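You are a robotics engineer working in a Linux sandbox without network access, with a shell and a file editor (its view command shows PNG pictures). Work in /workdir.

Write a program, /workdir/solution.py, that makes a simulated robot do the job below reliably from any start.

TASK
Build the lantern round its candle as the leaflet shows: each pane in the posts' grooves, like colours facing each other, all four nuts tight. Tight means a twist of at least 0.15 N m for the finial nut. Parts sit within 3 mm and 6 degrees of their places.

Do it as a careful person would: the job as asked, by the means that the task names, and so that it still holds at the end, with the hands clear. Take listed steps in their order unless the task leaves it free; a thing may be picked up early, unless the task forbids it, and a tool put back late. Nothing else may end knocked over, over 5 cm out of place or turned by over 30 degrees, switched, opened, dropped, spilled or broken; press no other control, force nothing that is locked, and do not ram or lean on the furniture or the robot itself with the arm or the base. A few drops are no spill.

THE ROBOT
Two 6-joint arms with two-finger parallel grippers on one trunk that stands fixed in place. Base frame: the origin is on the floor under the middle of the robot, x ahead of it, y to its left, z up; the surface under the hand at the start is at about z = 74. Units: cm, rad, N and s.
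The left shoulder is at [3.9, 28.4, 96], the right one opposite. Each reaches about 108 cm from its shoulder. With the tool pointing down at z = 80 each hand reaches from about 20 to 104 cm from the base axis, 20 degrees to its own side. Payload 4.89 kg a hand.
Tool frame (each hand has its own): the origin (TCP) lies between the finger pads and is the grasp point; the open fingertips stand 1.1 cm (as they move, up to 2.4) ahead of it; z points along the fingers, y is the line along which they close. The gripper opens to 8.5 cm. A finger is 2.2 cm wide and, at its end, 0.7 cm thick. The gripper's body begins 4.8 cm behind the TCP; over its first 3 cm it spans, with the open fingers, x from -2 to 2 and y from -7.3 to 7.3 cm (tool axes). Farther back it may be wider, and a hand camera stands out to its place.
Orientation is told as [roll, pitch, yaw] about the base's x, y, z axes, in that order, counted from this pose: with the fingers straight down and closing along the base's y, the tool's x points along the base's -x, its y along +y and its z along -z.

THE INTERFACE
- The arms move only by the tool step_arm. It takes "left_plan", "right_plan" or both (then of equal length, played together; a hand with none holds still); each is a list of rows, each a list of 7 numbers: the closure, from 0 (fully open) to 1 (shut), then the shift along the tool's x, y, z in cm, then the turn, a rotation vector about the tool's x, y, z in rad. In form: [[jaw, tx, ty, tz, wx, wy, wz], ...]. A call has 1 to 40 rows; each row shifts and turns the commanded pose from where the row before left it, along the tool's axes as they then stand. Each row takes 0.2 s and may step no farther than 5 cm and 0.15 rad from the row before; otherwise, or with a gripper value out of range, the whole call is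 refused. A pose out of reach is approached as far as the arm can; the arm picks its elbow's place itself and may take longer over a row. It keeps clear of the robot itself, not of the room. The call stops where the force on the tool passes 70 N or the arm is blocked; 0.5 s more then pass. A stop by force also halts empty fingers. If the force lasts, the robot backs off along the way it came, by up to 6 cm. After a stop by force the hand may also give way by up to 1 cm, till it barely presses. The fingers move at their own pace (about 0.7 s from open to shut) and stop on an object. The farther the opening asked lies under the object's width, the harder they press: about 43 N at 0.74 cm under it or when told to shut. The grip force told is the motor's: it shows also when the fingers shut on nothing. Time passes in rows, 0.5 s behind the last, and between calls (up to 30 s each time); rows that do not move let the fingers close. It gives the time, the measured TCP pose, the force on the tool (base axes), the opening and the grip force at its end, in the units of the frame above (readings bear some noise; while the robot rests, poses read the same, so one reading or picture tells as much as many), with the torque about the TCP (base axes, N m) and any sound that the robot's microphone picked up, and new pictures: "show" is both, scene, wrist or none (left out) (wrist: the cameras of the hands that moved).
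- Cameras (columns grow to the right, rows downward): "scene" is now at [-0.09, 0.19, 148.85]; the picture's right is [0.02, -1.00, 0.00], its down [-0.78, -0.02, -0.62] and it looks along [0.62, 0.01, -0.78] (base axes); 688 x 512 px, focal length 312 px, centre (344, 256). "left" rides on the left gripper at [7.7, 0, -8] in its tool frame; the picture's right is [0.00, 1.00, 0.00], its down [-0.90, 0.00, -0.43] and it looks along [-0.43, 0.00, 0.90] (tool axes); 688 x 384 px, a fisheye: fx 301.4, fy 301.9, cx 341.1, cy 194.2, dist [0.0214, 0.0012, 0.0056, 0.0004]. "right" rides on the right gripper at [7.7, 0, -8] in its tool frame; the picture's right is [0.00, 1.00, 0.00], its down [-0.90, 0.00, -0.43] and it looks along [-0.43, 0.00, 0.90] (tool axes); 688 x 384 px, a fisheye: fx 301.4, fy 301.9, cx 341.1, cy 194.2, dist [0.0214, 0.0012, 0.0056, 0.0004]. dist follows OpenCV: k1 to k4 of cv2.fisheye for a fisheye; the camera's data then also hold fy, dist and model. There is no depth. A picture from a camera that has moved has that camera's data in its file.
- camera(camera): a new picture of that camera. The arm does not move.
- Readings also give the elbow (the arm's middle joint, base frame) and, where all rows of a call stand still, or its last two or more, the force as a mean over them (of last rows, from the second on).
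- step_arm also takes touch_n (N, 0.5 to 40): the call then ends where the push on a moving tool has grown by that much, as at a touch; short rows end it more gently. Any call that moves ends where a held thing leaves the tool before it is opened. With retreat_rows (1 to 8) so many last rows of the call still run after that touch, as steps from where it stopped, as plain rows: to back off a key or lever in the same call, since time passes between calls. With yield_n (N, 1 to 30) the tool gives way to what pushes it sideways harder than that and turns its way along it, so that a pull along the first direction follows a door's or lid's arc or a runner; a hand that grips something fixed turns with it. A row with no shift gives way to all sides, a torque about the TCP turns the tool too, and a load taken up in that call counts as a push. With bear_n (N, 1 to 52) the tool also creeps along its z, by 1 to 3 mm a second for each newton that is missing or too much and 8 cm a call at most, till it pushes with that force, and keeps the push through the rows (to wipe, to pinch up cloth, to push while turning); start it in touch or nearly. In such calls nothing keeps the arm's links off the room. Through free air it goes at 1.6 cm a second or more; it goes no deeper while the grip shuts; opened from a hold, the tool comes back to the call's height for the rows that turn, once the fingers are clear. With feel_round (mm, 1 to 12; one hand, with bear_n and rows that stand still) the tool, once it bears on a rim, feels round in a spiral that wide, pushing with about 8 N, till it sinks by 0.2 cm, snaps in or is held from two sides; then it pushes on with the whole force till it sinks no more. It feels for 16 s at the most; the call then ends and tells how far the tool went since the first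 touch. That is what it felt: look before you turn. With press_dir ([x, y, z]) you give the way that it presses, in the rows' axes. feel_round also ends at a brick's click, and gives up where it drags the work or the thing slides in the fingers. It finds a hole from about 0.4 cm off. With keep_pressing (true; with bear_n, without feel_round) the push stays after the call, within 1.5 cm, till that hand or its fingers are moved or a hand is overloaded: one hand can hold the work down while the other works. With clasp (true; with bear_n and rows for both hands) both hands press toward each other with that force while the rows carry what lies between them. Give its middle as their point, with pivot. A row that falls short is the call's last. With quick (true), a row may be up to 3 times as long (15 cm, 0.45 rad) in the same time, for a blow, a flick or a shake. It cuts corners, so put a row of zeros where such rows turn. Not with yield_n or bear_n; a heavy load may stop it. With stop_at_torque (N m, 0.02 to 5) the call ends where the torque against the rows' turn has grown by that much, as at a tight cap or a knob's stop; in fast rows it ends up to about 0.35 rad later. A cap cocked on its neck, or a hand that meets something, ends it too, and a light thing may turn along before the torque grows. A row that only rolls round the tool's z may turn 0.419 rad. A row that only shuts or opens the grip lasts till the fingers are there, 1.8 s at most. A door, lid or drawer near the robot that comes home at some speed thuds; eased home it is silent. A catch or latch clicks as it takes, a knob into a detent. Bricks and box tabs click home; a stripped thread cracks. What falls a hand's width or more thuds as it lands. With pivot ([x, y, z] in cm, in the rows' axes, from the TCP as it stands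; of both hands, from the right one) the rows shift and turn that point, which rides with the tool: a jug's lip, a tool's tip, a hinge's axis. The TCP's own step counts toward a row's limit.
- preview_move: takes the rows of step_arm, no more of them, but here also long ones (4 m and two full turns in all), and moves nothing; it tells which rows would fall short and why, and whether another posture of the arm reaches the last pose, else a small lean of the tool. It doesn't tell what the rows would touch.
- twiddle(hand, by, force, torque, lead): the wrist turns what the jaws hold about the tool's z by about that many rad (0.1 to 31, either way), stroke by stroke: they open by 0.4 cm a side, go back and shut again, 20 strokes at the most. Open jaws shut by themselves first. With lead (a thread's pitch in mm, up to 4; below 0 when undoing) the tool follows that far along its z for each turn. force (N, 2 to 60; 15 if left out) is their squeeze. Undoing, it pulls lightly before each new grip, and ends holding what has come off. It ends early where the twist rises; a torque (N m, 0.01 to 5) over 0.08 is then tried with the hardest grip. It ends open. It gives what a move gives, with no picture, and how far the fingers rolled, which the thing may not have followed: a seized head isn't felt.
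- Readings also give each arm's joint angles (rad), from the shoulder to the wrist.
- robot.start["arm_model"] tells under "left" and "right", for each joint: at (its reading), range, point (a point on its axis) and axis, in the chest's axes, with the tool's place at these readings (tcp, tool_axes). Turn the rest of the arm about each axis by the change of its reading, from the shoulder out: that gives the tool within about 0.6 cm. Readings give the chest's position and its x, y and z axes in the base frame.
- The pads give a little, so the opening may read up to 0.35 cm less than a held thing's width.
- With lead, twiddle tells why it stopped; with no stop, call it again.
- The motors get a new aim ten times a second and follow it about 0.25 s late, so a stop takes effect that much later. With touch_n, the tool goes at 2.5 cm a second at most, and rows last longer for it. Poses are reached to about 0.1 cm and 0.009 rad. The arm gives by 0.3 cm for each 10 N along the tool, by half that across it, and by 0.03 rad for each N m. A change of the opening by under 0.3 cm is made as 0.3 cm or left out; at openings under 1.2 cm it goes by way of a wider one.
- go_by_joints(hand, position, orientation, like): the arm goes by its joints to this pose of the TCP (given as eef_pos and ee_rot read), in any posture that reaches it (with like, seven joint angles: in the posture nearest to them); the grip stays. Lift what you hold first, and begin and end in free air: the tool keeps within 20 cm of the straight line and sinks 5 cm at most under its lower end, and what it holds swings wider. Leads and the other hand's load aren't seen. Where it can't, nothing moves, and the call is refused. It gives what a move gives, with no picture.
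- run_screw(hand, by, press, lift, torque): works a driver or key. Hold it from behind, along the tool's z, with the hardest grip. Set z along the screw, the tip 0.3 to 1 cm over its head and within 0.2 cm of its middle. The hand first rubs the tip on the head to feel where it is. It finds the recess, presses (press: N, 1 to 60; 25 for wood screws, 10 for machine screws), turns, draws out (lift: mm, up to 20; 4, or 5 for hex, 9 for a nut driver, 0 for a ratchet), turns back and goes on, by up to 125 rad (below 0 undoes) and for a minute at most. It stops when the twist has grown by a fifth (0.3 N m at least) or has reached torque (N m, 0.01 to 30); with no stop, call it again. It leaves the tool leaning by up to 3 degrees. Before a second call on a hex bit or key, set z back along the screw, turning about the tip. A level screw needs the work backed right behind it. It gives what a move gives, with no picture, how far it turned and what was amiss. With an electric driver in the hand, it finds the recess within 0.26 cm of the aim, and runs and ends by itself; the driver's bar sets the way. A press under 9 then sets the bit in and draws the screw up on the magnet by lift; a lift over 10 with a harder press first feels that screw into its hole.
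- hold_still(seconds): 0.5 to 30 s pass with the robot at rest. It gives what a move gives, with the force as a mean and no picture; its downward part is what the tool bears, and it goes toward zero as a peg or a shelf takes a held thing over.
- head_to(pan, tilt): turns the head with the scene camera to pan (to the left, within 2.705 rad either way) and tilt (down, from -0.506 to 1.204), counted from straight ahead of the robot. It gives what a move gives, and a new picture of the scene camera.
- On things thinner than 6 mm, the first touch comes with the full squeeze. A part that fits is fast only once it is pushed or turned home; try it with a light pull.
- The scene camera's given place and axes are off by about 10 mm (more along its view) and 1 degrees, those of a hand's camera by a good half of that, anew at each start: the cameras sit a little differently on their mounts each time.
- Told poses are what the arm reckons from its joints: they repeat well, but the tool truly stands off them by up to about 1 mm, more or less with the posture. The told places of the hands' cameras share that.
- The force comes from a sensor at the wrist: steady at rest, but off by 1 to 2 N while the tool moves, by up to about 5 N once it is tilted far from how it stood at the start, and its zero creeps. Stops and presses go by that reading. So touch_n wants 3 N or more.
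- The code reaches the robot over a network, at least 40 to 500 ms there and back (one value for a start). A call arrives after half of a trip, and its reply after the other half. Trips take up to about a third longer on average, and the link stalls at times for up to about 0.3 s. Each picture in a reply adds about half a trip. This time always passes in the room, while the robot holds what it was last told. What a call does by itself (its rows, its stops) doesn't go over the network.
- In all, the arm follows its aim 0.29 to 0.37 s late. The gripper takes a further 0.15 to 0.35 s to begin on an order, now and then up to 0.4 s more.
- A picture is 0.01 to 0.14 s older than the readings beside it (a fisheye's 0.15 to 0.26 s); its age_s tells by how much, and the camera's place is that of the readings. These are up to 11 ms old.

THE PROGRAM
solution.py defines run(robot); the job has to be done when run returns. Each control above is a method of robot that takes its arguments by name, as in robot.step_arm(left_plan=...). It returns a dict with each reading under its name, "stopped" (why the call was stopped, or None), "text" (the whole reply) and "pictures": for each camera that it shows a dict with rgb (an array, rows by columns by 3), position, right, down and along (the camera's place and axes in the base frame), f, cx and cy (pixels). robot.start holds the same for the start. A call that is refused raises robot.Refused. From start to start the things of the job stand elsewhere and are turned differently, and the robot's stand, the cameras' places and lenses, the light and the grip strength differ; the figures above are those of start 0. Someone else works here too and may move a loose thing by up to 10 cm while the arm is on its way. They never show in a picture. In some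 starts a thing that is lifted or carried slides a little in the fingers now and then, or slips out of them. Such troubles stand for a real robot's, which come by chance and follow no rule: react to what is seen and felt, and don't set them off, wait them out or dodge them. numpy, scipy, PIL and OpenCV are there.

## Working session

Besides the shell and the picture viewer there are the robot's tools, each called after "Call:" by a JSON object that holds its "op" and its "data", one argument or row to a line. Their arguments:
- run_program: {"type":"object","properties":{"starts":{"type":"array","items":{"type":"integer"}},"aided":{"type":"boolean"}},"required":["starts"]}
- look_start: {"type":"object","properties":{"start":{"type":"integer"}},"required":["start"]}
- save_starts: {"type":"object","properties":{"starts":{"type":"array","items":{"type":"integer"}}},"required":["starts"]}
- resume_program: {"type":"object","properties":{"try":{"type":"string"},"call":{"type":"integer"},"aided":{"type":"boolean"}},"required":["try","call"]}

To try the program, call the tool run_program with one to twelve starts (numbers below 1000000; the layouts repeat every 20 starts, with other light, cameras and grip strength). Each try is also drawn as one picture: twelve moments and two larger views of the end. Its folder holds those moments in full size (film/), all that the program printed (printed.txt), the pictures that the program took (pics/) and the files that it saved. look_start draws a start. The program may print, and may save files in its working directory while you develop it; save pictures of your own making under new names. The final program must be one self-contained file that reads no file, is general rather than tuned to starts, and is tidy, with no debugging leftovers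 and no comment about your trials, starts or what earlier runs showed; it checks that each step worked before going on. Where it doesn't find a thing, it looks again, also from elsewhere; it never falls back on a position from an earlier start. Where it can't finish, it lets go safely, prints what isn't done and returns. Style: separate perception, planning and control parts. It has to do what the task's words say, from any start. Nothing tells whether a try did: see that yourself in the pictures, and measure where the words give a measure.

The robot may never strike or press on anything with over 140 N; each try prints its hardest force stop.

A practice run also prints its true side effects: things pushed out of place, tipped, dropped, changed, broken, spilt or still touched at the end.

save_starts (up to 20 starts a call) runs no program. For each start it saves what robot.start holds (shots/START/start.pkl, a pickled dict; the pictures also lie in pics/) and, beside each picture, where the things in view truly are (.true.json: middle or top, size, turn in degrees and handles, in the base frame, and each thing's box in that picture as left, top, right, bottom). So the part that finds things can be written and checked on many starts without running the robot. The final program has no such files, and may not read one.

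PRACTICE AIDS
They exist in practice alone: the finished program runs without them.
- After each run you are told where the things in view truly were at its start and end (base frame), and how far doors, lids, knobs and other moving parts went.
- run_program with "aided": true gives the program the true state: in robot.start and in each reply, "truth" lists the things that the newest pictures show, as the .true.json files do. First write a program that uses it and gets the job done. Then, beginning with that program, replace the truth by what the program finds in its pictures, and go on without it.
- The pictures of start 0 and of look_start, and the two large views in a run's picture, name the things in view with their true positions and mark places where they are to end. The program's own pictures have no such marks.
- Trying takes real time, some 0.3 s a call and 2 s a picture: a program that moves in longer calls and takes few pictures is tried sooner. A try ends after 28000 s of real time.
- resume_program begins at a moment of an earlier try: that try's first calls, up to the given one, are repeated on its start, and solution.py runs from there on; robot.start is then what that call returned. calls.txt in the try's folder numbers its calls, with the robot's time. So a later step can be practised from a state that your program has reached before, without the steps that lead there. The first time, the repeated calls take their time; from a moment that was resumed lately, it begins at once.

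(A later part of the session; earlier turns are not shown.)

View /workdir/runs/002_start5/pics/000_scene.png

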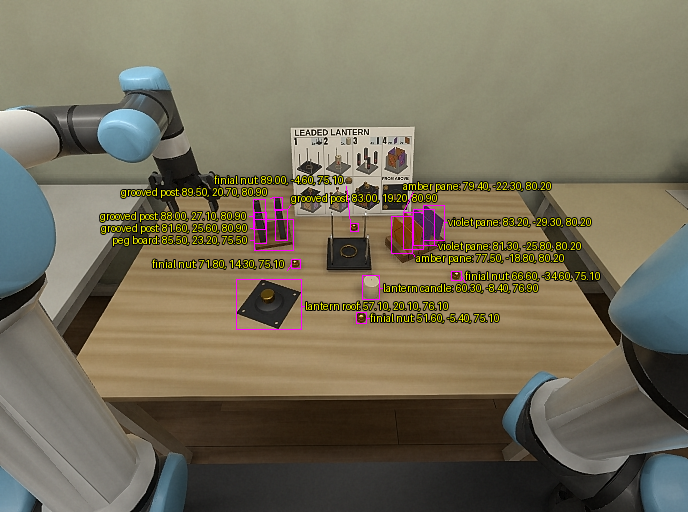

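```bash
cd /workdir; cat > truthtab.py <<'E'
import json,glob
def truth(s):
    T={}
    for f in glob.glob(f'/workdir/shots/{s}/pics/*.true.json'):
        for t in json.load(open(f))['things']:
            T[(t['name'],tuple(t['centre']))]=t
    by={}
    for k,t in sorted(T.items()):
        by.setdefault(t['name'],[]).append(t)
    return by
if __name__=='__main__':
  for s in range(20):
    by=truth(s)
    f=lambda n:' '.join('(%.0f,%.0f%s)'%(t['centre'][0],t['centre'][1],'' if n in('finial nut','lantern candle') else ',%d'%t['yaw']) for t in by.get(n,[]))
    print(s,'B',f('lantern base'),'PB',f('peg board'),'RK',f('pane rack'),'RF',f('lantern roof'),'C',f('lantern candle'),'N',f('finial nut'),[k for k in by if k not in('lantern base','peg board','pane rack','lantern roof','lantern candle','finial nut','amber pane','violet pane','grooved post')], set(tuple(t['size']) for l in by.values() for t in l if t['name'] in ('lantern candle','grooved post','amber pane')))
E
python3 truthtab.py; grep -h -o '{"name": "lantern base[^}]*}' shots/1/pics/*.true.json
```

```text
0 B  PB (72,24,-53) RK (64,-25,-91) RF (46,6,128) C (44,-25) N (44,-11) (54,-15) (66,11) (72,-18) [] {(9.0, 0.3, 10.8), (2.0, 2.0, 11.0), (4.4, 4.4, 5.8)}
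1 B (76,-2,-90) PB  RK (75,-23,-86) RF (68,21,129) C (57,-5) N (48,-27) (71,-35) (85,-38) (86,-16) [] {(9.0, 0.3, 10.8), (2.0, 2.0, 11.0), (4.4, 4.4, 5.8)}
2 B (71,12,-90) PB  RK (77,-9,-74) RF (49,31,-133) C (53,16) N (61,18) (82,15) (83,4) (87,-8) [] {(9.0, 0.3, 10.8), (2.0, 2.0, 11.0), (4.4, 4.4, 5.8)}
3 B  PB (77,21,-61) RK (84,-21,-86) RF (54,12,97) C (56,-2) N (57,-24) (63,-11) (66,-24) (71,-16) [] {(9.0, 0.3, 10.8), (2.0, 2.0, 11.0), (4.4, 4.4, 5.8)}
4 B (66,2,-90) PB (70,17,-94) RK  RF (49,21,-4) C (56,-33) N (48,-13) (54,-13) (67,-12) (69,-32) [] {(9.0, 0.3, 10.8), (2.0, 2.0, 11.0), (4.4, 4.4, 5.8)}
5 B  PB (86,23,-77) RK  RF (57,20,68) C (60,-8) N (52,-5) (67,-35) (72,14) (89,-5) [] {(9.0, 0.3, 10.8), (2.0, 2.0, 11.0), (4.4, 4.4, 5.8)}
6 B  PB (67,23,-86) RK (74,-21,-64) RF (45,6,-57) C (59,-24) N (42,-24) (58,-13) (61,-30) (78,-2) [] {(9.0, 0.3, 10.8), (2.0, 2.0, 11.0), (4.4, 4.4, 5.8)}
7 B (76,12,-90) PB  RK (80,-6,-95) RF (60,35,-37) C (83,-27) N (60,-24) (62,-15) (66,-1) (71,-14) [] {(9.0, 0.3, 10.8), (2.0, 2.0, 11.0), (4.4, 4.4, 5.8)}
8 B  PB (72,33,-81) RK (74,-12,-125) RF (45,33,-167) C (52,20) N (45,10) (48,-18) (48,-3) (57,-9) [] {(9.0, 0.3, 10.8), (2.0, 2.0, 11.0), (4.4, 4.4, 5.8)}
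9 B  PB (70,18,-81) RK (73,-15,-96) RF (55,20,92) C (45,-15) N (61,-9) (62,-18) (74,-32) (85,2) [] {(9.0, 0.3, 10.8), (2.0, 2.0, 11.0), (4.4, 4.4, 5.8)}
10 B  PB (74,13,-82) RK (68,-22,-114) RF (58,17,-95) C (56,-22) N (52,-0) (65,-34) (70,-38) (80,-19) [] {(9.0, 0.3, 10.8), (2.0, 2.0, 11.0), (4.4, 4.4, 5.8)}
11 B  PB (73,18,-105) RK (75,-22,-84) RF (46,15,110) C (61,-32) N (52,-3) (62,-17) (79,-6) (86,-32) [] {(9.0, 0.3, 10.8), (2.0, 2.0, 11.0), (4.4, 4.4, 5.8)}
12 B  PB (69,17,-81) RK (75,-28,-95) RF (40,14,131) C (59,-16) N (53,-6) (55,-24) (76,-39) (76,-5) [] {(9.0, 0.3, 10.8), (2.0, 2.0, 11.0), (4.4, 4.4, 5.8)}
13 B  PB  RK (78,-29,-116) RF (63,18,-70) C (93,-30) N (61,-23) (66,-2) (93,-14) (102,-41) [] {(9.0, 0.3, 10.8), (2.0, 2.0, 11.0), (4.4, 4.4, 5.8)}
14 B (66,-2,-90) PB  RK (66,-30,-105) RF (53,23,-157) C (48,-40) N (48,-5) (52,-13) (60,11) (72,-14) [] {(9.0, 0.3, 10.8), (2.0, 2.0, 11.0), (4.4, 4.4, 5.8)}
15 B (71,8,-90) PB  RK (67,-16,-88) RF (57,29,109) C (84,5) N (44,-7) (79,-26) (85,-5) (95,-23) [] {(9.0, 0.3, 10.8), (2.0, 2.0, 11.0), (4.4, 4.4, 5.8)}
16 B  PB (80,24,-56) RK (67,-17,-54) RF (58,22,-154) C (48,7) N (53,-25) (54,-2) (56,10) (59,-2) [] {(9.0, 0.3, 10.8), (2.0, 2.0, 11.0), (4.4, 4.4, 5.8)}
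17 B (71,8,-90) PB (77,30,-58) RK  RF (49,17,-110) C (71,-11) N (44,-21) (51,-17) (60,-12) (85,10) [] {(9.0, 0.3, 10.8), (2.0, 2.0, 11.0), (4.4, 4.4, 5.8)}
18 B (76,8,-90) PB  RK (77,-10,-92) RF (62,35,-100) C (88,11) N (57,-20) (58,3) (64,-3) (74,-30) [] {(9.0, 0.3, 10.8), (2.0, 2.0, 11.0), (4.4, 4.4, 5.8)}
19 B (71,8,-90) PB  RK (74,-12,-90) RF (59,35,80) C (85,-6) N (50,1) (57,-18) (58,12) (58,18) [] {(9.0, 0.3, 10.8), (2.0, 2.0, 11.0), (4.4, 4.4, 5.8)}
{"name": "lantern base", "centre": [76.0, -2.5, 80.7], "size": [13.8, 13.8, 13.4], "yaw": -90.0, "tilt": 0, "foot_top_z": [74.0, 87.4], "box": [153, 219, 274, 340]}
{"name": "lantern base", "centre": [76.0, -2.5, 80.7], "size": [13.8, 13.8, 13.4], "yaw": -90.0, "tilt": 0, "foot_top_z": [74.0, 87.4], "box": [465, 218, 604, 353]}
{"name": "lantern base", "centre": [76.0, -2.5, 80.7], "size": [13.8, 13.8, 13.4], "yaw": -90.0, "tilt": 0, "foot_top_z": [74.0, 87.4], "box": [334, 205, 379, 265]}
```

```bash
cd /workdir; cat > explib.py <<'E'
import numpy as np, pickle, os, time
from scipy.spatial.transform import Rotation as Rot
R0=np.diag([-1.,1,-1])
def rpy(r,p,y): return Rot.from_euler('xyz',[r,p,y]).as_matrix()@R0
def down(yaw,tilt=0.):
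    return Rot.from_euler('z',yaw).as_matrix()@Rot.from_euler('y',tilt).as_matrix()@R0
class X:
    def __init__(s,robot):
        s.r=robot; s.last=robot.start; s.jaw={'left':0.,'right':0.}; s.shots=[]
    def pose(s,h):
        return np.array(s.last[h+'_eef_pos']),rpy(*s.last[h+'_ee_rot'])
    def rows(s,h,p,R,step=4.,rstep=.14,jaw=None,frm=None):
        p0,Ra=frm or s.pose(h)
        rv=Rot.from_matrix(Ra.T@R).as_rotvec()
        n=max(1,int(np.ceil(max(np.linalg.norm(p-p0)/step,np.linalg.norm(rv)/rstep))))
        out=[];Rc=Ra
        for i in range(n):
            out.append([s.jaw[h],*(Rc.T@(np.array(p)-p0)/n),*(rv/n)]); Rc=Rc@Rot.from_rotvec(rv/n).as_matrix()
        return [[float(v) for v in r] for r in out]
    def go(s,h,p,R,jaw=None,step=4.,**kw):
        if jaw is not None: s.jaw[h]=jaw
        rows=s.rows(h,np.array(p,float),R,step)
        while rows:
            s.last=s.r.step_arm(**{h+'_plan':rows[:40]},**kw); rows=rows[40:]
            if s.last['stopped']: print('STOP',s.last['stopped']); break
        q,Q=s.pose(h)
        print('go',h,np.round(p,2),'err',np.round(q-p,2),np.round(Rot.from_matrix(Q@R.T).as_rotvec(),3),'F',s.last[h+'_ft_force'],'M',s.last[h+'_moment'],'w',s.last[h+'_width'],s.last[h+'_grasp_force'],'t',s.last['time_s'])
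        return s.last
    def grip(s,h,jaw):
        s.jaw[h]=jaw
        s.last=s.r.step_arm(**{h+'_plan':[[jaw,0,0,0,0,0,0]]})
        print('grip',jaw,s.last[h+'_width'],s.last[h+'_grasp_force'],s.last[h+'_ft_force'])
    def shot(s,h,name=''):
        s.last2=s.r.hold_still(seconds=.5); s.last=s.last2
        r=s.r.camera(camera=h)
        pic=r['pictures'][h]
        s.shots.append(dict(name=name,hand=h,pic=pic,read={k:v for k,v in s.last.items() if k not in('pictures',)}))
        return r
    def save(s):
        pickle.dump(s.shots,open('shots.pkl','wb'))
    def lookat(s,h,target,dist,yaw,tilt=0.):
        R=down(yaw,tilt)
        cam=np.array(target)-dist*(R@np.array([-.43,0,.903]))
        return s.go(h,cam-R@np.array([7.7,0,-8]),R)
E
cat > exp1.py <<'E'
def run(robot):
    x=X(robot)
    print(os.getcwd(),os.listdir('.'))
    print(robot.start.get('truth'))
    # leaflet
    x.go('right',[55,-40,104],down(0))
    x.lookat('left',[92,3,88],24,0,-0.75); r=x.shot('left','leaflet')
    print(r['text']); print(r.keys())
    x.lookat('left',[92,11,88],17,0,-0.75); x.shot('left','leaflet')
    x.lookat('left',[92,-4,88],17,0,-0.75); x.shot('left','leaflet')
    x.lookat('left',[66,2.5,80],22,0,0.); x.shot('left','base')
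    x.lookat('left',[66,2.5,80],21,0,0.44); x.shot('left','base top')
    x.lookat('left',[70.4,17.4,86.4],14,0,0.44); x.shot('left','posts top')
    x.lookat('left',[70.4,17.4,86.4],14,0,0.); x.shot('left','posts')
    x.lookat('left',[48.8,20.9,76],16,0,0.); x.shot('left','roof')
    x.lookat('left',[48.8,20.9,76],16,0,0.44); x.shot('left','roof top')
    x.go('left',[55,35,104],down(0))
    x.lookat('right',[76.4,-15.5,84],16,0,0.); x.shot('right','rack')
    x.lookat('right',[50,-13,75],25,0,0.)
    x.lookat('right',[47.8,-13.1,75],13,0,0.); x.shot('right','nut')
    x.lookat('right',[55.6,-33.1,78],25,0,0.)
    x.lookat('right',[55.6,-33.1,78],15,0,0.); x.shot('right','candle')
    x.save()
E
cat explib.py exp1.py > solution.py
```

```text
(no output)
```

Call:
{"op": "run_program", "data": {
  "starts": [4],
  "aided": true
}}

```text
start 4: the program ran to its end; ended at 46 s after 40 calls; force stops 0; side effects: none; picture: runs/003_start4/film.png
truly, at the start (base frame, cm): lantern candle middle [55.6, -33.1, 76.9], turned -29.0 degrees; grooved post middle [67.4, 20.9, 80.9], turned -94.0 degrees; grooved post middle [66.9, 14.3, 80.9], turned -94.0 degrees; grooved post middle [73.9, 20.4, 80.9], turned -94.0 degrees; grooved post middle [73.5, 13.9, 80.9], turned -94.0 degrees; amber pane middle [75.8, -9.6, 80.2], turned 6.0 degrees; violet pane middle [77.0, -21.5, 80.2], turned 6.0 degrees; amber pane middle [76.2, -13.5, 80.2], turned 6.0 degrees; violet pane middle [76.6, -17.5, 80.2], turned 6.0 degrees; lantern roof middle [48.8, 20.9, 76.1], turned -4.0 degrees; finial nut middle [66.6, -12.1, 75.1], turned -30.0 degrees; finial nut middle [54.1, -12.7, 75.1], turned -108.0 degrees; finial nut middle [69.1, -32.4, 75.1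], turned -145.0 degrees; finial nut middle [47.8, -13.1, 75.1], turned -46.0 degrees; peg board middle [70.4, 17.4, 75.5], turned -94.0 degrees; lantern base middle [66.0, 2.5, 80.7], turned -90.0 degrees
truly, at the end (base frame, cm): lantern candle middle [55.6, -33.1, 76.9], turned -29.0 degrees; grooved post middle [67.4, 20.9, 80.9], turned -94.0 degrees; grooved post middle [66.9, 14.3, 80.9], turned -94.0 degrees; grooved post middle [73.9, 20.4, 80.9], turned -94.0 degrees; grooved post middle [73.5, 13.9, 80.9], turned -94.0 degrees; amber pane middle [75.8, -9.6, 80.2], turned 6.0 degrees; violet pane middle [77.0, -21.5, 80.2], turned 6.0 degrees; amber pane middle [76.2, -13.5, 80.2], turned 6.0 degrees; violet pane middle [76.6, -17.5, 80.2], turned 6.0 degrees; lantern roof middle [48.8, 20.9, 76.1], turned -4.0 degrees; finial nut middle [66.6, -12.1, 75.1], turned -30.0 degrees; finial nut middle [54.1, -12.7, 75.1], turned -108.0 degrees; finial nut middle [69.1, -32.4, 75.1], turned -145.0 degrees; finial nut middle [47.8, -13.1, 75.1], turned -46.0 degrees; pane rack middle [76.4, -15.5, 75.7], turned -84.0 degrees; peg board middle [70.4, 17.4, 75.5], turned -94.0 degrees
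foot_top_z': [74.0, 76.2]}, {'name': 'peg board', 'centre': [70.4, 17.4, 75.5], 'size': [12.0, 12.0, 3.0], 'yaw': -94.0, 'tilt': 0, 'foot_top_z': [74.0, 77.0]}, {'name': 'lantern base', 'centre': [66.0, 2.5, 80.7], 'size': [13.8, 13.8, 13.4], 'yaw': -90.0, 'tilt': 0, 'foot_top_z': [74.0, 87.4]}]
go right [ 55 -40 104] err [-0.02  0.04  0.02] [0. 0. 0.] F [-0.1, 0.2, -0.5] M [-0.04, -0.02, -0.01] w 8.51 0.0 t 1.7
go left [80.76  3.   96.22] err [-0.05 -0.02  0.02] [-0.001  0.005 -0.003] F [0.3, 0.7, 0.7] M [-0.01, 0.1, -0.09] w 8.51 0.1 t 4.3
taken
dict_keys(['stopped', 'text', 'taken', 'truth', 'pictures'])
go left [87.27 11.   93.64] err [ 0.04  0.05 -0.04] [-0.002  0.001  0.005] F [0.6, 0.6, 0.6] M [-0.03, 0.11, -0.07] w 8.51 0.0 t 7.0
go left [87.27 -4.   93.64] err [-0.03  0.01 -0.01] [0.007 0.001 0.005] F [0.5, 1.2, 0.4] M [-0.1, 0.09, -0.15] w 8.51 0.0 t 9.9
go left [64.24  2.5  91.87] err [ 0.09  0.11 -0.03] [-0.004 -0.005 -0.005] F [0.6, 0.0, 0.2] M [0.03, 0.1, -0.01] w 8.51 0.1 t 13.2
go left [69.47  2.5  90.49] err [ 0.02 -0.01  0.08] [-0.002  0.002  0.003] F [-0.5, -0.7, 0.2] M [0.1, -0.1, -0.04] w 8.51 0.0 t 16.1
go left [73.9  17.4  89.88] err [0.07 0.   0.08] [-0.002 -0.004 -0.002] F [0.3, -0.7, -0.2] M [0.09, 0.03, -0.05] w 8.51 0.0 t 19.0
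go left [72.08 17.4  91.04] err [-0.02 -0.06  0.02] [ 0.002  0.002 -0.002] F [-0.1, 0.0, -0.1] M [0.01, -0.01, -0.01] w 8.51 0.0 t 21.9
go left [49.62 20.9  82.45] err [-0.02  0.02 -0.02] [ 0.002 -0.002 -0.002] F [-0.5, 0.5, 0.0] M [-0.06, -0.06, 0.0] w 8.51 0.1 t 25.4
go left [52.29 20.9  81.48] err [0.01 0.07 0.03] [-0.002 -0.007  0.003] F [-0.8, 0.0, -0.2] M [-0.01, -0.1, 0.0] w 8.51 0.0 t 28.4
go left [ 55  35 104] err [ 0.07 -0.02 -0.04] [0.001 0.005 0.004] F [-0.4, 0.0, -0.2] M [0.0, -0.05, -0.02] w 8.51 0.1 t 31.9
go right [ 77.22 -15.5   90.45] err [-0.03  0.05 -0.08] [-0.003  0.004  0.002] F [0.2, -0.2, -0.1] M [0.04, 0.0, 0.02] w 8.51 0.1 t 34.5
go right [ 46.95 -13.    89.58] err [-0.06  0.   -0.03] [-0.002 -0.004 -0.   ] F [-0.7, -0.4, -1.0] M [0.06, -0.1, -0.01] w 8.51 0.1 t 38.2
go right [ 49.91 -13.1   78.74] err [-0.06  0.01  0.05] [-0.002  0.002  0.   ] F [-0.2, 0.0, -0.7] M [-0.02, -0.04, 0.02] w 8.51 0.1 t 39.6
go right [ 52.55 -33.1   92.58] err [ 0.06 -0.04 -0.02] [ 0.003  0.007 -0.   ] F [-0.3, 0.0, -0.6] M [-0.03, -0.03, -0.03] w 8.51 0.1 t 43.1
go right [ 56.85 -33.1   83.54] err [ 0.02  0.   -0.06] [-0.     0.002  0.002] F [-0.9, -0.4, -0.8] M [0.04, -0.15, 0.01] w 8.51 0.0 t 44.5
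```

```bash
cd /workdir; ls runs/003_start4 runs/003_start4/pics | head -60; head -c 400 runs/003_start4/printed.txt; cat runs/003_start4/calls.txt | head -8; python3 -c "
import pickle,cv2,numpy as np
S=pickle.load(open('runs/003_start4/shots.pkl','rb'))
print(S[0]['read']['text']); print(S[0]['pic'].keys())
ims=[s['pic']['rgb'][:,:,::-1] for s in S]
cv2.imwrite('v/a.png',np.vstack([cv2.resize(i[::-1,::-1],None,fx=2,fy=2,interpolation=cv2.INTER_CUBIC) for i in ims[1:3]]))
cv2.imwrite('v/b.png',np.vstack([np.hstack(ims[3+i*2:5+i*2]) for i in range(4)]))
"
```

```text
runs/003_start4:
calls.txt
film
film.png
pics
printed.txt
shots.pkl
solution.py

runs/003_start4/pics:
000_left.json
000_left.png
000_right.json
000_right.png
000_scene.json
000_scene.png
005_left.json
005_left.png
008_left.json
008_left.png
012_left.json
012_left.png
015_left.json
015_left.png
019_left.json
019_left.png
022_left.json
022_left.png
026_left.json
026_left.png
029_left.json
029_left.png
033_left.json
033_left.png
038_right.json
038_right.png
043_right.json
043_right.png
048_right.json
048_right.png
/workdir/runs/003_start4 ['.link', 'solution.py', 'printed.txt', 'pics']
[{'name': 'lantern candle', 'centre': [55.6, -33.1, 76.9], 'size': [4.4, 4.4, 5.8], 'yaw': -29.0, 'tilt': 0, 'foot_top_z': [74.0, 79.8]}, {'name': 'grooved post', 'centre': [67.4, 20.9, 80.9], 'size': [2.0, 2.0, 11.0], 'yaw': -94.0, 'tilt': 0, 'foot_top_z': [75.4, 86.4]}, {'name': 'grooved post', 'centre': [66.9, 14.3, 80.9],1 1.7 s step_arm
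2 4.3 s step_arm
3 5.4 s hold_still
4 5.5 s camera
5 7.0 s step_arm
6 8.1 s hold_still
7 8.2 s camera
8 9.9 s step_arm
time_s: 5.4
left_eef_pos: [80.73, 2.97, 96.24]
left_ee_rot: [-0.004, -0.749, -0.001]
left_ft_force: [-0.6, 0.7, 0.5]
left_mean force: [-0.47, 1.02, 0.6]
left_moment: [-0.03, -0.01, -0.09]
left_width: 8.51
left_grasp_force: 0.1
left_joint angles: [0.396, 0.716, 0.0, 1.41, 2.836, 1.833, 0.295]
left_elbow: [31.4, 30.59, 128.1]
right_eef_pos: [54.97, -39.97, 104.02]
right_ee_rot: [0.0, 0.0, 0.0]
right_ft_force: [0.2, 0.5, -0.8]
right_mean force: [0.0, 0.6, -0.85]
right_moment: [-0.09, 0.03, -0.01]
right_width: 8.51
right_grasp_force: 0.0
right_joint angles: [-0.236, -0.016, 0.0, 1.852, 1.836, 1.571, -0.236]
right_elbow: [5.49, -41.19, 138.48]
chest position: [-0.01, 0.0, 95.99]
chest axes: [[1.0, 0.0, 0.0], [0.0, 1.0, 0.0], [0.0, 0.0, 1.0]]
head pan, tilt: [-0.054, 0.871]
dict_keys(['position', 'right', 'down', 'along', 'f', 'cx', 'cy', 'fy', 'dist', 'model', 'age_s', 'rgb'])
```

View /workdir/v/a.png

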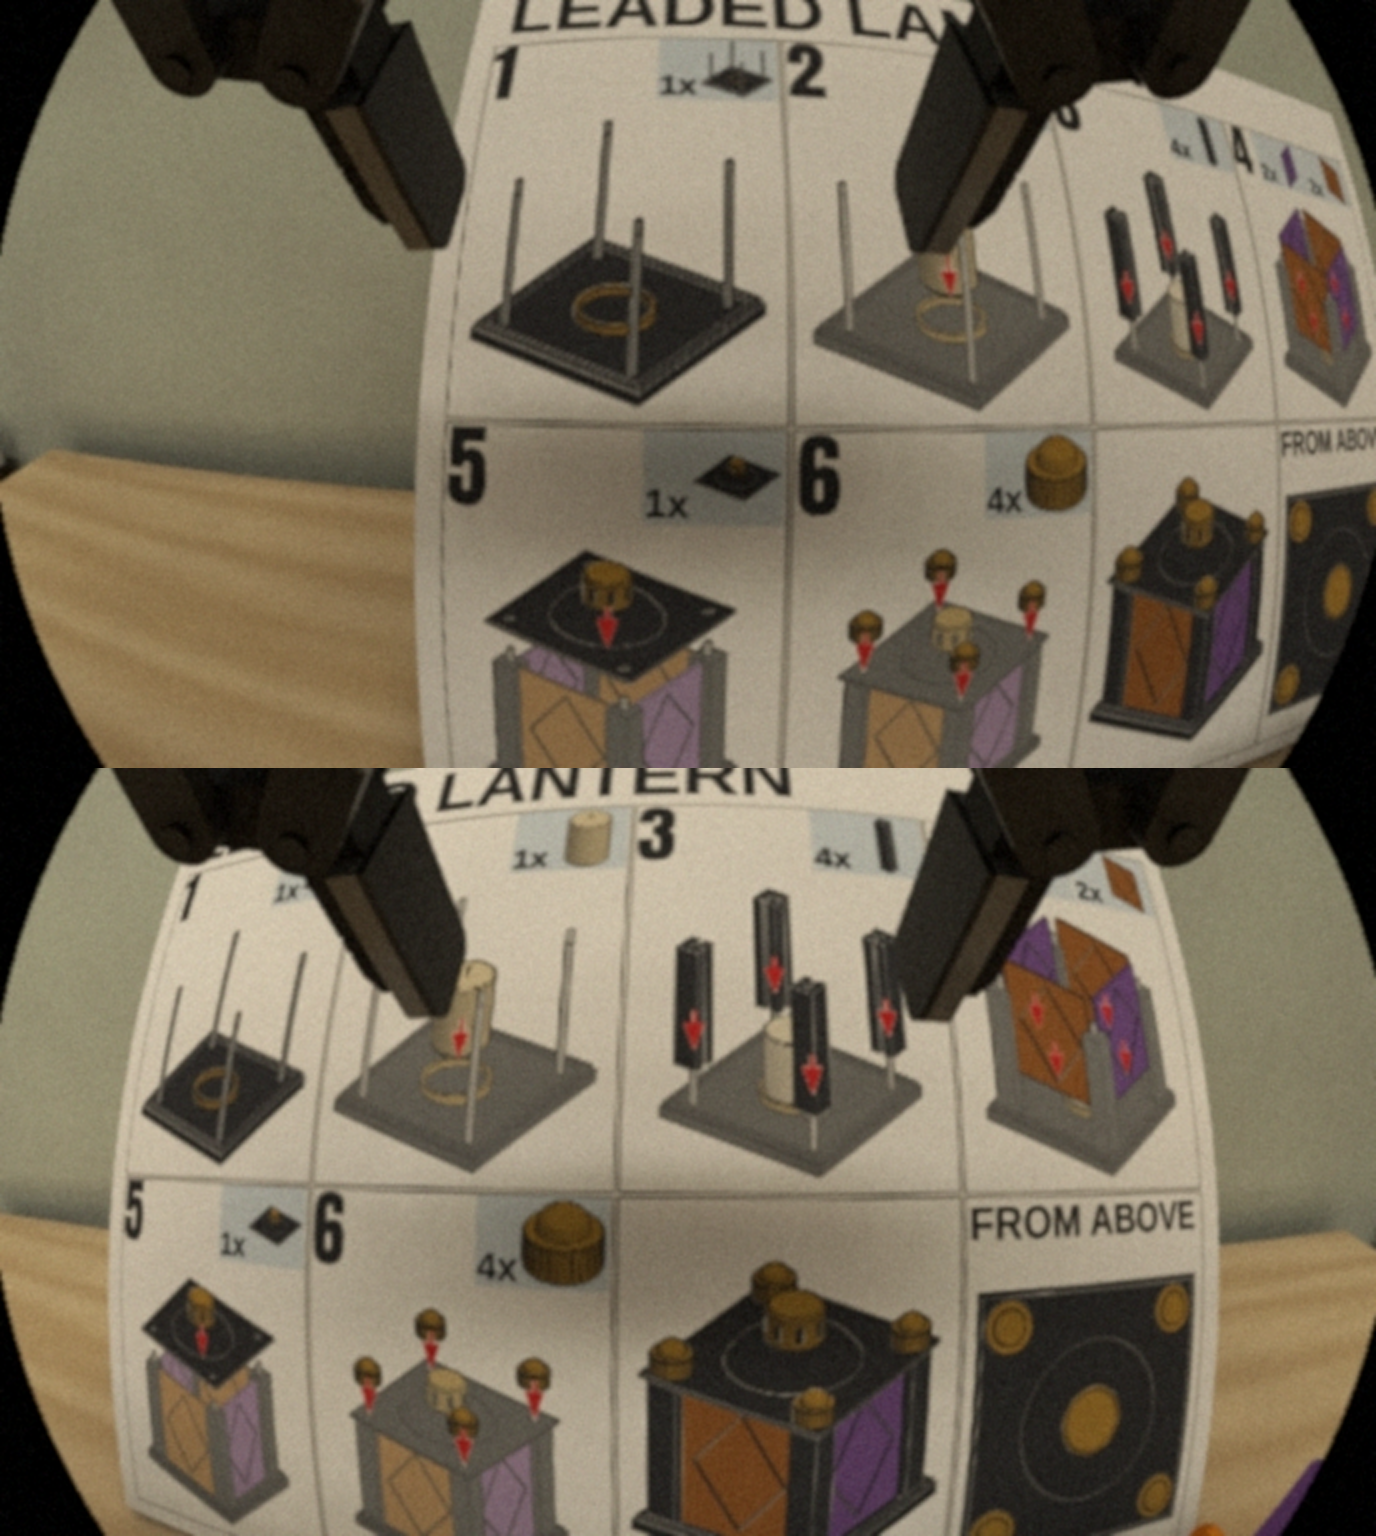

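View /workdir/v/b.png

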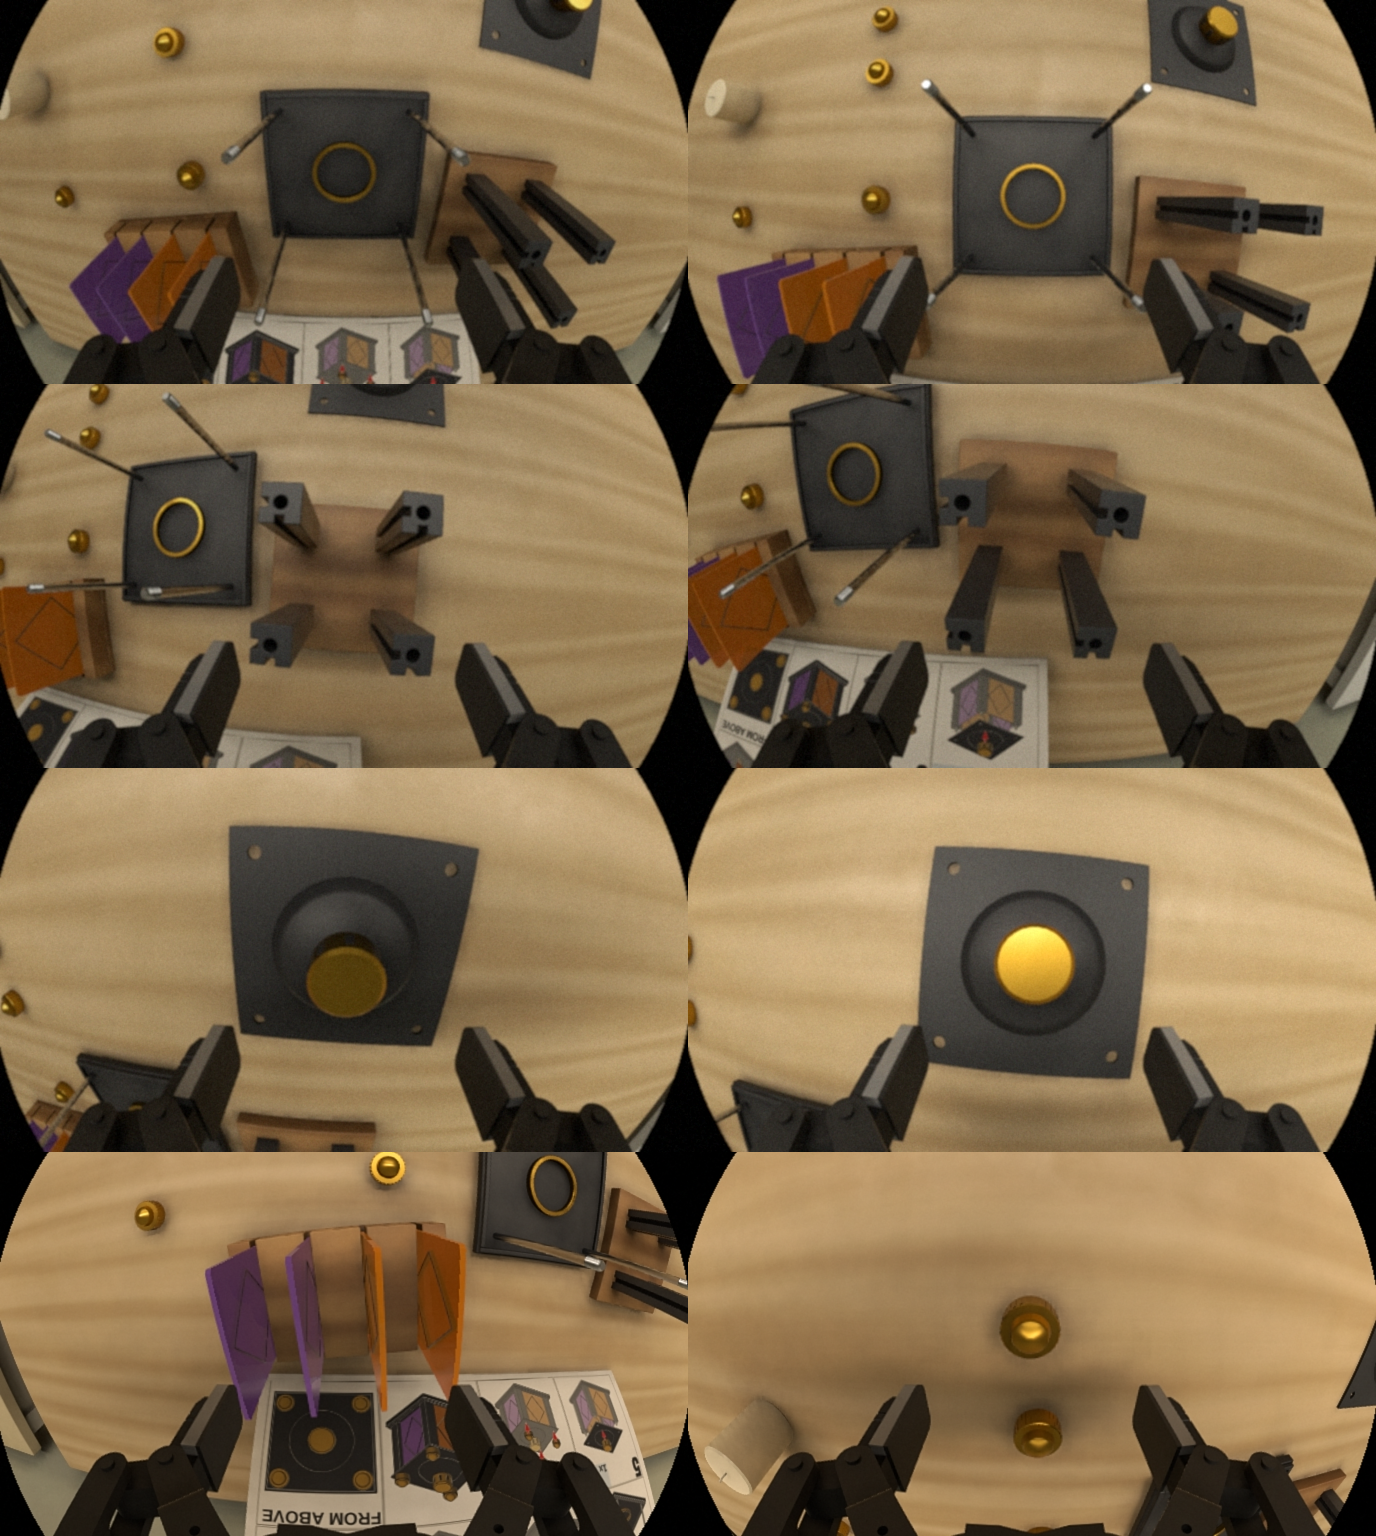

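```bash
cd /workdir; python3 -c "
import pickle,cv2,numpy as np
S=pickle.load(open('runs/003_start4/shots.pkl','rb'))
ims=[s['pic']['rgb'][:,:,::-1] for s in S]
def z(i,x0,y0,w,h,f,g=.6):
    a=ims[i][y0:y0+h,x0:x0+w]
    a=(255*(a/255.)**g).astype(np.uint8)
    return cv2.resize(a,None,fx=f,fy=f,interpolation=cv2.INTER_CUBIC)
cv2.imwrite('v/a.png',np.vstack([np.hstack([z(5,240,85,220,220,3),z(4,225,70,250,250,2.64)]),np.hstack([z(3,210,80,275,250,2.4),z(10,290,130,110,100,6)])]))
"
```

```text
(no output)
```

View /workdir/v/a.png

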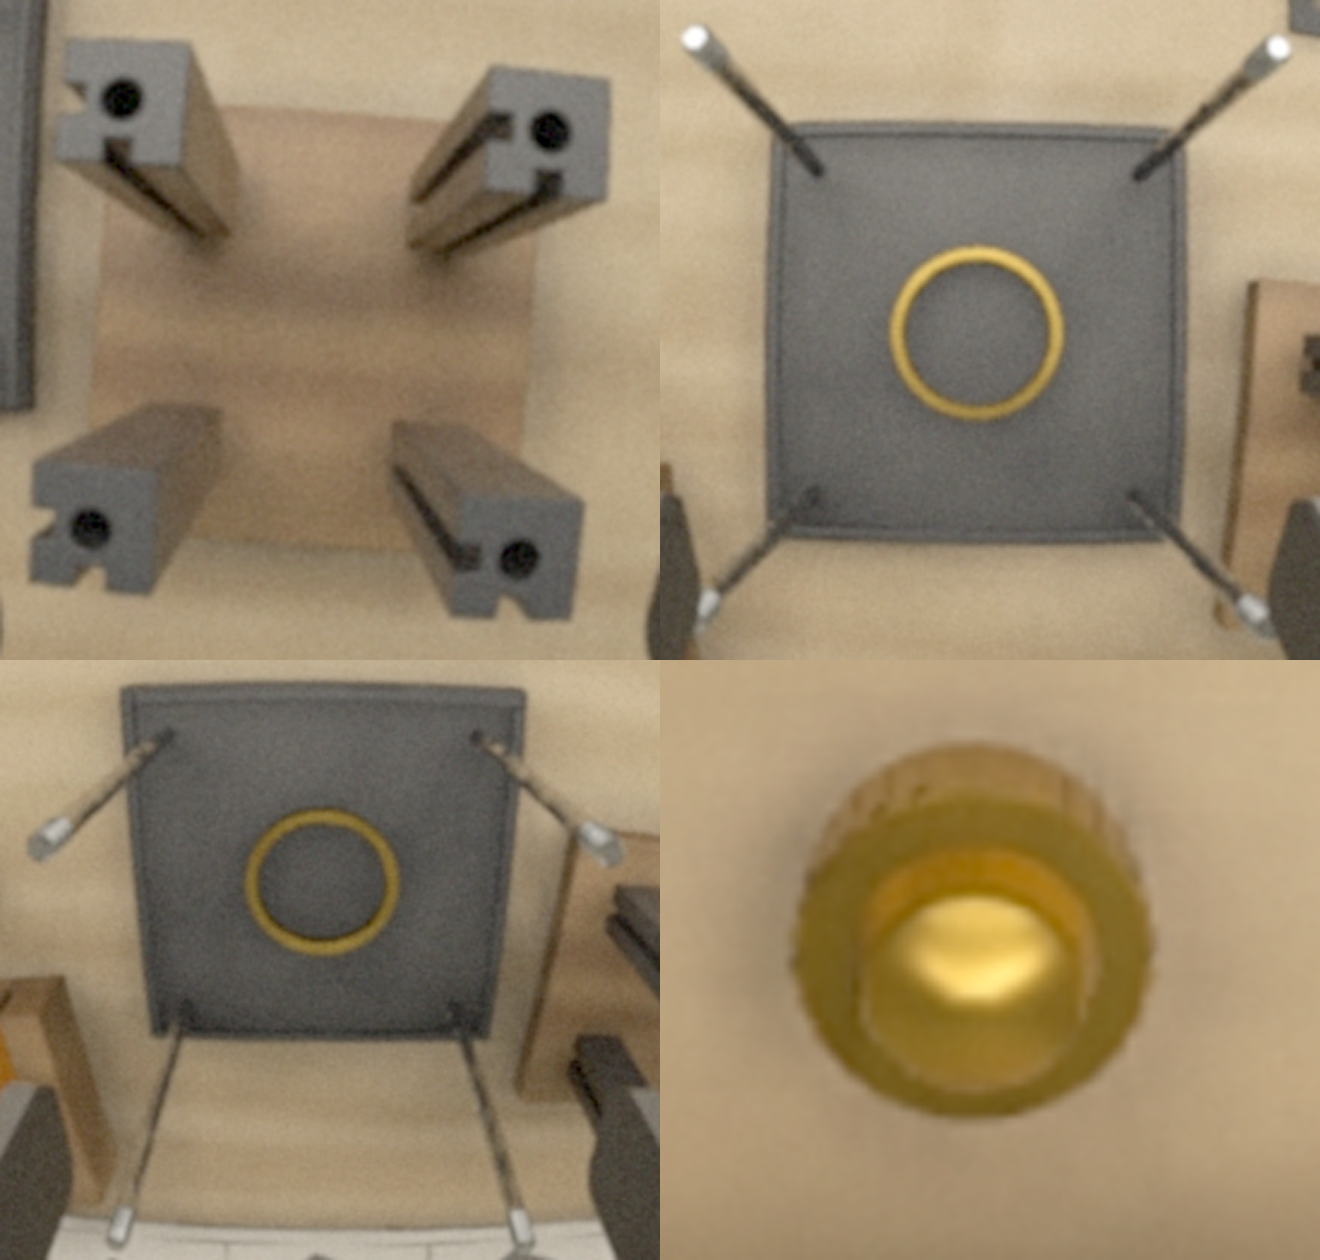

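```bash
cd /workdir; cat > exp2.py <<'E'
def run(robot):
    x=X(robot)
    def pr(tag,r,h='left'):
        print(tag,r['time_s'],r[h+'_eef_pos'],r[h+'_ee_rot'],r[h+'_joint angles'],r[h+'_ft_force'])
    x.go('right',[55,-40,104],down(0))
    x.go('left',[66,2.5,96],down(0))
    for i in range(3): pr('hold',robot.hold_still(seconds=.5))
    for i in range(3): pr('zero',robot.step_arm(left_plan=[[0,0,0,0,0,0,0]]))
    for i in range(6): pr('x.02',robot.step_arm(left_plan=[[0,0.02,0,0,0,0,0]]))
    for i in range(6): pr('x-.02',robot.step_arm(left_plan=[[0,-0.02,0,0,0,0,0]]))
    for i in range(4): pr('y.05',robot.step_arm(left_plan=[[0,0,0.05,0,0,0,0]]))
    for i in range(4): pr('y-.05',robot.step_arm(left_plan=[[0,0,-0.05,0,0,0,0]]))
    for i in range(4): pr('wx.002',robot.step_arm(left_plan=[[0,0,0,0,0.002,0,0]]))
    for i in range(4): pr('wx-.002',robot.step_arm(left_plan=[[0,0,0,0,-0.002,0,0]]))
    for i in range(3):
        pr('y2',robot.step_arm(left_plan=[[0,0,2,0,0,0,0]]));pr('hold',robot.hold_still(seconds=.5));pr('hold',robot.hold_still(seconds=1))
        pr('y-2',robot.step_arm(left_plan=[[0,0,-2,0,0,0,0]]));pr('hold',robot.hold_still(seconds=.5));x.last=robot.hold_still(seconds=1);pr('hold',x.last)
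    print(robot.preview_move(left_plan=[[0,-50,0,0,0,0,0]]))
    print(robot.preview_move(left_plan=[[0,-5,0,0,0,0,0]]))
    for h in('left','right'):
        for yaw in (0,-0.8,-1.57,-2.3,0.8,1.57,2.3):
            x.go(h,[66,2.5,94],down(yaw)); x.shot(h,'yaw')
        x.go(h,[66,2.5,94],down(0))
        for dx,dy,dz in ((6,0,0),(0,6,0),(0,-6,0),(-6,0,0),(0,0,8),(0,0,-3),(-5.2,-5.2,-3),(5.2,5.2,-3)):
            x.go(h,[66+dx,2.5+dy,94+dz],down(0)); x.shot(h,'shift')
        for t in (.45,-.35):
            x.lookat(h,[66,2.5,80],24,0,t); x.shot(h,'tilt')
        x.go(h,[66,2.5,100],down(0))
        x.go(h,[55,40 if h=='left' else -40,104],down(0))
    x.save()
E
cat explib.py exp2.py > solution.py
```

```text
(no output)
```

Call:
{"op": "run_program", "data": {
  "starts": [4]
}}

```text
start 4: the program ran to its end; ended at 187 s after 164 calls; force stops 0; side effects: none; picture: runs/004_start4/film.png
truly, at the start (base frame, cm): lantern candle middle [55.6, -33.1, 76.9], turned -29.0 degrees; grooved post middle [67.4, 20.9, 80.9], turned -94.0 degrees; grooved post middle [66.9, 14.3, 80.9], turned -94.0 degrees; grooved post middle [73.9, 20.4, 80.9], turned -94.0 degrees; grooved post middle [73.5, 13.9, 80.9], turned -94.0 degrees; amber pane middle [75.8, -9.6, 80.2], turned 6.0 degrees; violet pane middle [77.0, -21.5, 80.2], turned 6.0 degrees; amber pane middle [76.2, -13.5, 80.2], turned 6.0 degrees; violet pane middle [76.6, -17.5, 80.2], turned 6.0 degrees; lantern roof middle [48.8, 20.9, 76.1], turned -4.0 degrees; finial nut middle [66.6, -12.1, 75.1], turned -30.0 degrees; finial nut middle [54.1, -12.7, 75.1], turned -108.0 degrees; finial nut middle [69.1, -32.4, 75.1], turned -145.0 degrees; finial nut middle [47.8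, -13.1, 75.1], turned -46.0 degrees; peg board middle [70.4, 17.4, 75.5], turned -94.0 degrees; lantern base middle [66.0, 2.5, 80.7], turned -90.0 degrees
truly, at the end (base frame, cm): lantern candle middle [55.6, -33.1, 76.9], turned -29.0 degrees; grooved post middle [67.4, 20.9, 80.9], turned -94.0 degrees; grooved post middle [66.9, 14.3, 80.9], turned -94.0 degrees; grooved post middle [73.9, 20.4, 80.9], turned -94.0 degrees; grooved post middle [73.5, 13.9, 80.9], turned -94.0 degrees; amber pane middle [75.8, -9.6, 80.2], turned 6.0 degrees; violet pane middle [77.0, -21.5, 80.2], turned 6.0 degrees; amber pane middle [76.2, -13.5, 80.2], turned 6.0 degrees; violet pane middle [76.6, -17.5, 80.2], turned 6.0 degrees; lantern roof middle [48.8, 20.9, 76.1], turned -4.0 degrees; finial nut middle [66.6, -12.1, 75.1], turned -30.0 degrees; finial nut middle [54.1, -12.7, 75.1], turned -108.0 degrees; finial nut middle [69.1, -32.4, 75.1], turned -145.0 degrees; finial nut middle [47.8, -13.1, 75.1], turned -46.0 degrees; peg board middle [70.4, 17.4, 75.5], turned -94.0 degrees; pane rack middle [76.4, -15.5, 75.7], turned -84.0 degrees
.5 94. ] err [-0.01 -0.04 -0.05] [-0.001  0.001  0.001] F [-0.2, -0.2, -0.7] M [0.02, -0.03, -0.01] w 8.51 0.1 t 129.6
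go right [66.   2.5 94. ] err [ 0.01  0.06 -0.06] [-0.002  0.002 -0.001] F [0.0, 0.2, -0.8] M [-0.03, -0.03, 0.0] w 8.51 0.1 t 132.8
go right [66.   2.5 94. ] err [ 0.01 -0.04  0.03] [-0.001 -0.006 -0.002] F [-0.6, 0.2, -0.8] M [-0.05, -0.09, 0.0] w 8.51 0.1 t 136.2
go right [66.   2.5 94. ] err [ 0.02 -0.02  0.07] [ 0.006  0.004 -0.004] F [0.4, 0.1, -1.0] M [-0.03, 0.06, 0.01] w 8.51 0.1 t 142.9
go right [66.   2.5 94. ] err [ 0.02 -0.02  0.01] [-0.002  0.     0.001] F [0.0, -0.3, -0.3] M [0.04, -0.02, 0.01] w 8.51 0.0 t 146.2
go right [66.   2.5 94. ] err [ 0.02 -0.01  0.01] [-0.003  0.    -0.002] F [0.3, -0.4, -0.6] M [0.04, 0.03, 0.0] w 8.51 0.1 t 149.5
go right [66.   2.5 94. ] err [ 0.01 -0.02 -0.02] [ 0.002 -0.002  0.007] F [0.0, 0.1, -0.6] M [-0.02, 0.0, 0.0] w 8.51 0.0 t 155.0
go right [72.   2.5 94. ] err [-0.01  0.01  0.01] [0.    0.002 0.   ] F [-0.3, -0.5, -0.5] M [0.06, -0.07, 0.0] w 8.51 0.0 t 156.2
go right [66.   8.5 94. ] err [ 0.02  0.03 -0.04] [-0.001 -0.002 -0.002] F [-0.2, 0.1, -0.2] M [0.0, -0.03, 0.0] w 8.51 0.1 t 158.9
go right [66.  -3.5 94. ] err [-0.04  0.    0.01] [0.003 0.    0.   ] F [-0.3, -0.4, -1.1] M [0.03, -0.04, 0.0] w 8.51 0.1 t 161.8
go right [60.   2.5 94. ] err [0.03 0.   0.04] [-0.    -0.002 -0.002] F [-0.2, 0.2, -0.7] M [-0.02, -0.05, -0.01] w 8.51 0.0 t 164.5
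go right [ 66.    2.5 102. ] err [ 0.03 -0.03 -0.04] [0.002 0.    0.   ] F [0.2, 0.0, -1.2] M [-0.01, 0.01, -0.02] w 8.51 0.1 t 167.2
go right [66.   2.5 91. ] err [-0.07  0.06  0.05] [0. 0. 0.] F [0.2, -0.5, -0.8] M [0.06, 0.01, 0.01] w 8.51 0.0 t 169.9
go right [60.8 -2.7 91. ] err [-0.05  0.03  0.  ] [ 0.004 -0.002  0.   ] F [0.6, -0.3, -0.6] M [0.03, 0.1, 0.0] w 8.51 0.0 t 172.4
go right [71.2  7.7 91. ] err [ 0.   -0.04 -0.08] [-0.002  0.002  0.   ] F [0.1, 0.0, -0.7] M [-0.02, -0.02, 0.0] w 8.51 0.0 t 175.3
go right [69.59  2.5  93.45] err [ 0.09  0.09 -0.02] [ 0.002 -0.005  0.   ] F [1.1, -1.6, -0.3] M [0.17, 0.13, -0.12] w 8.51 0.1 t 178.2
go right [58.85  2.5  91.94] err [-0.07  0.    0.13] [-0.004  0.003 -0.001] F [-0.8, 0.7, -1.5] M [-0.08, -0.16, -0.04] w 8.51 0.0 t 181.5
go right [ 66.    2.5 100. ] err [ 0.01 -0.07 -0.09] [ 0.006 -0.    -0.002] F [0.3, -0.1, -1.3] M [0.0, 0.04, 0.0] w 8.51 0.0 t 184.2
go right [ 55 -40 104] err [ 0.06 -0.04  0.16] [ 0.004 -0.002  0.   ] F [0.3, -0.2, -0.3] M [0.0, 0.04, 0.0] w 8.51 0.1 t 187.4
```

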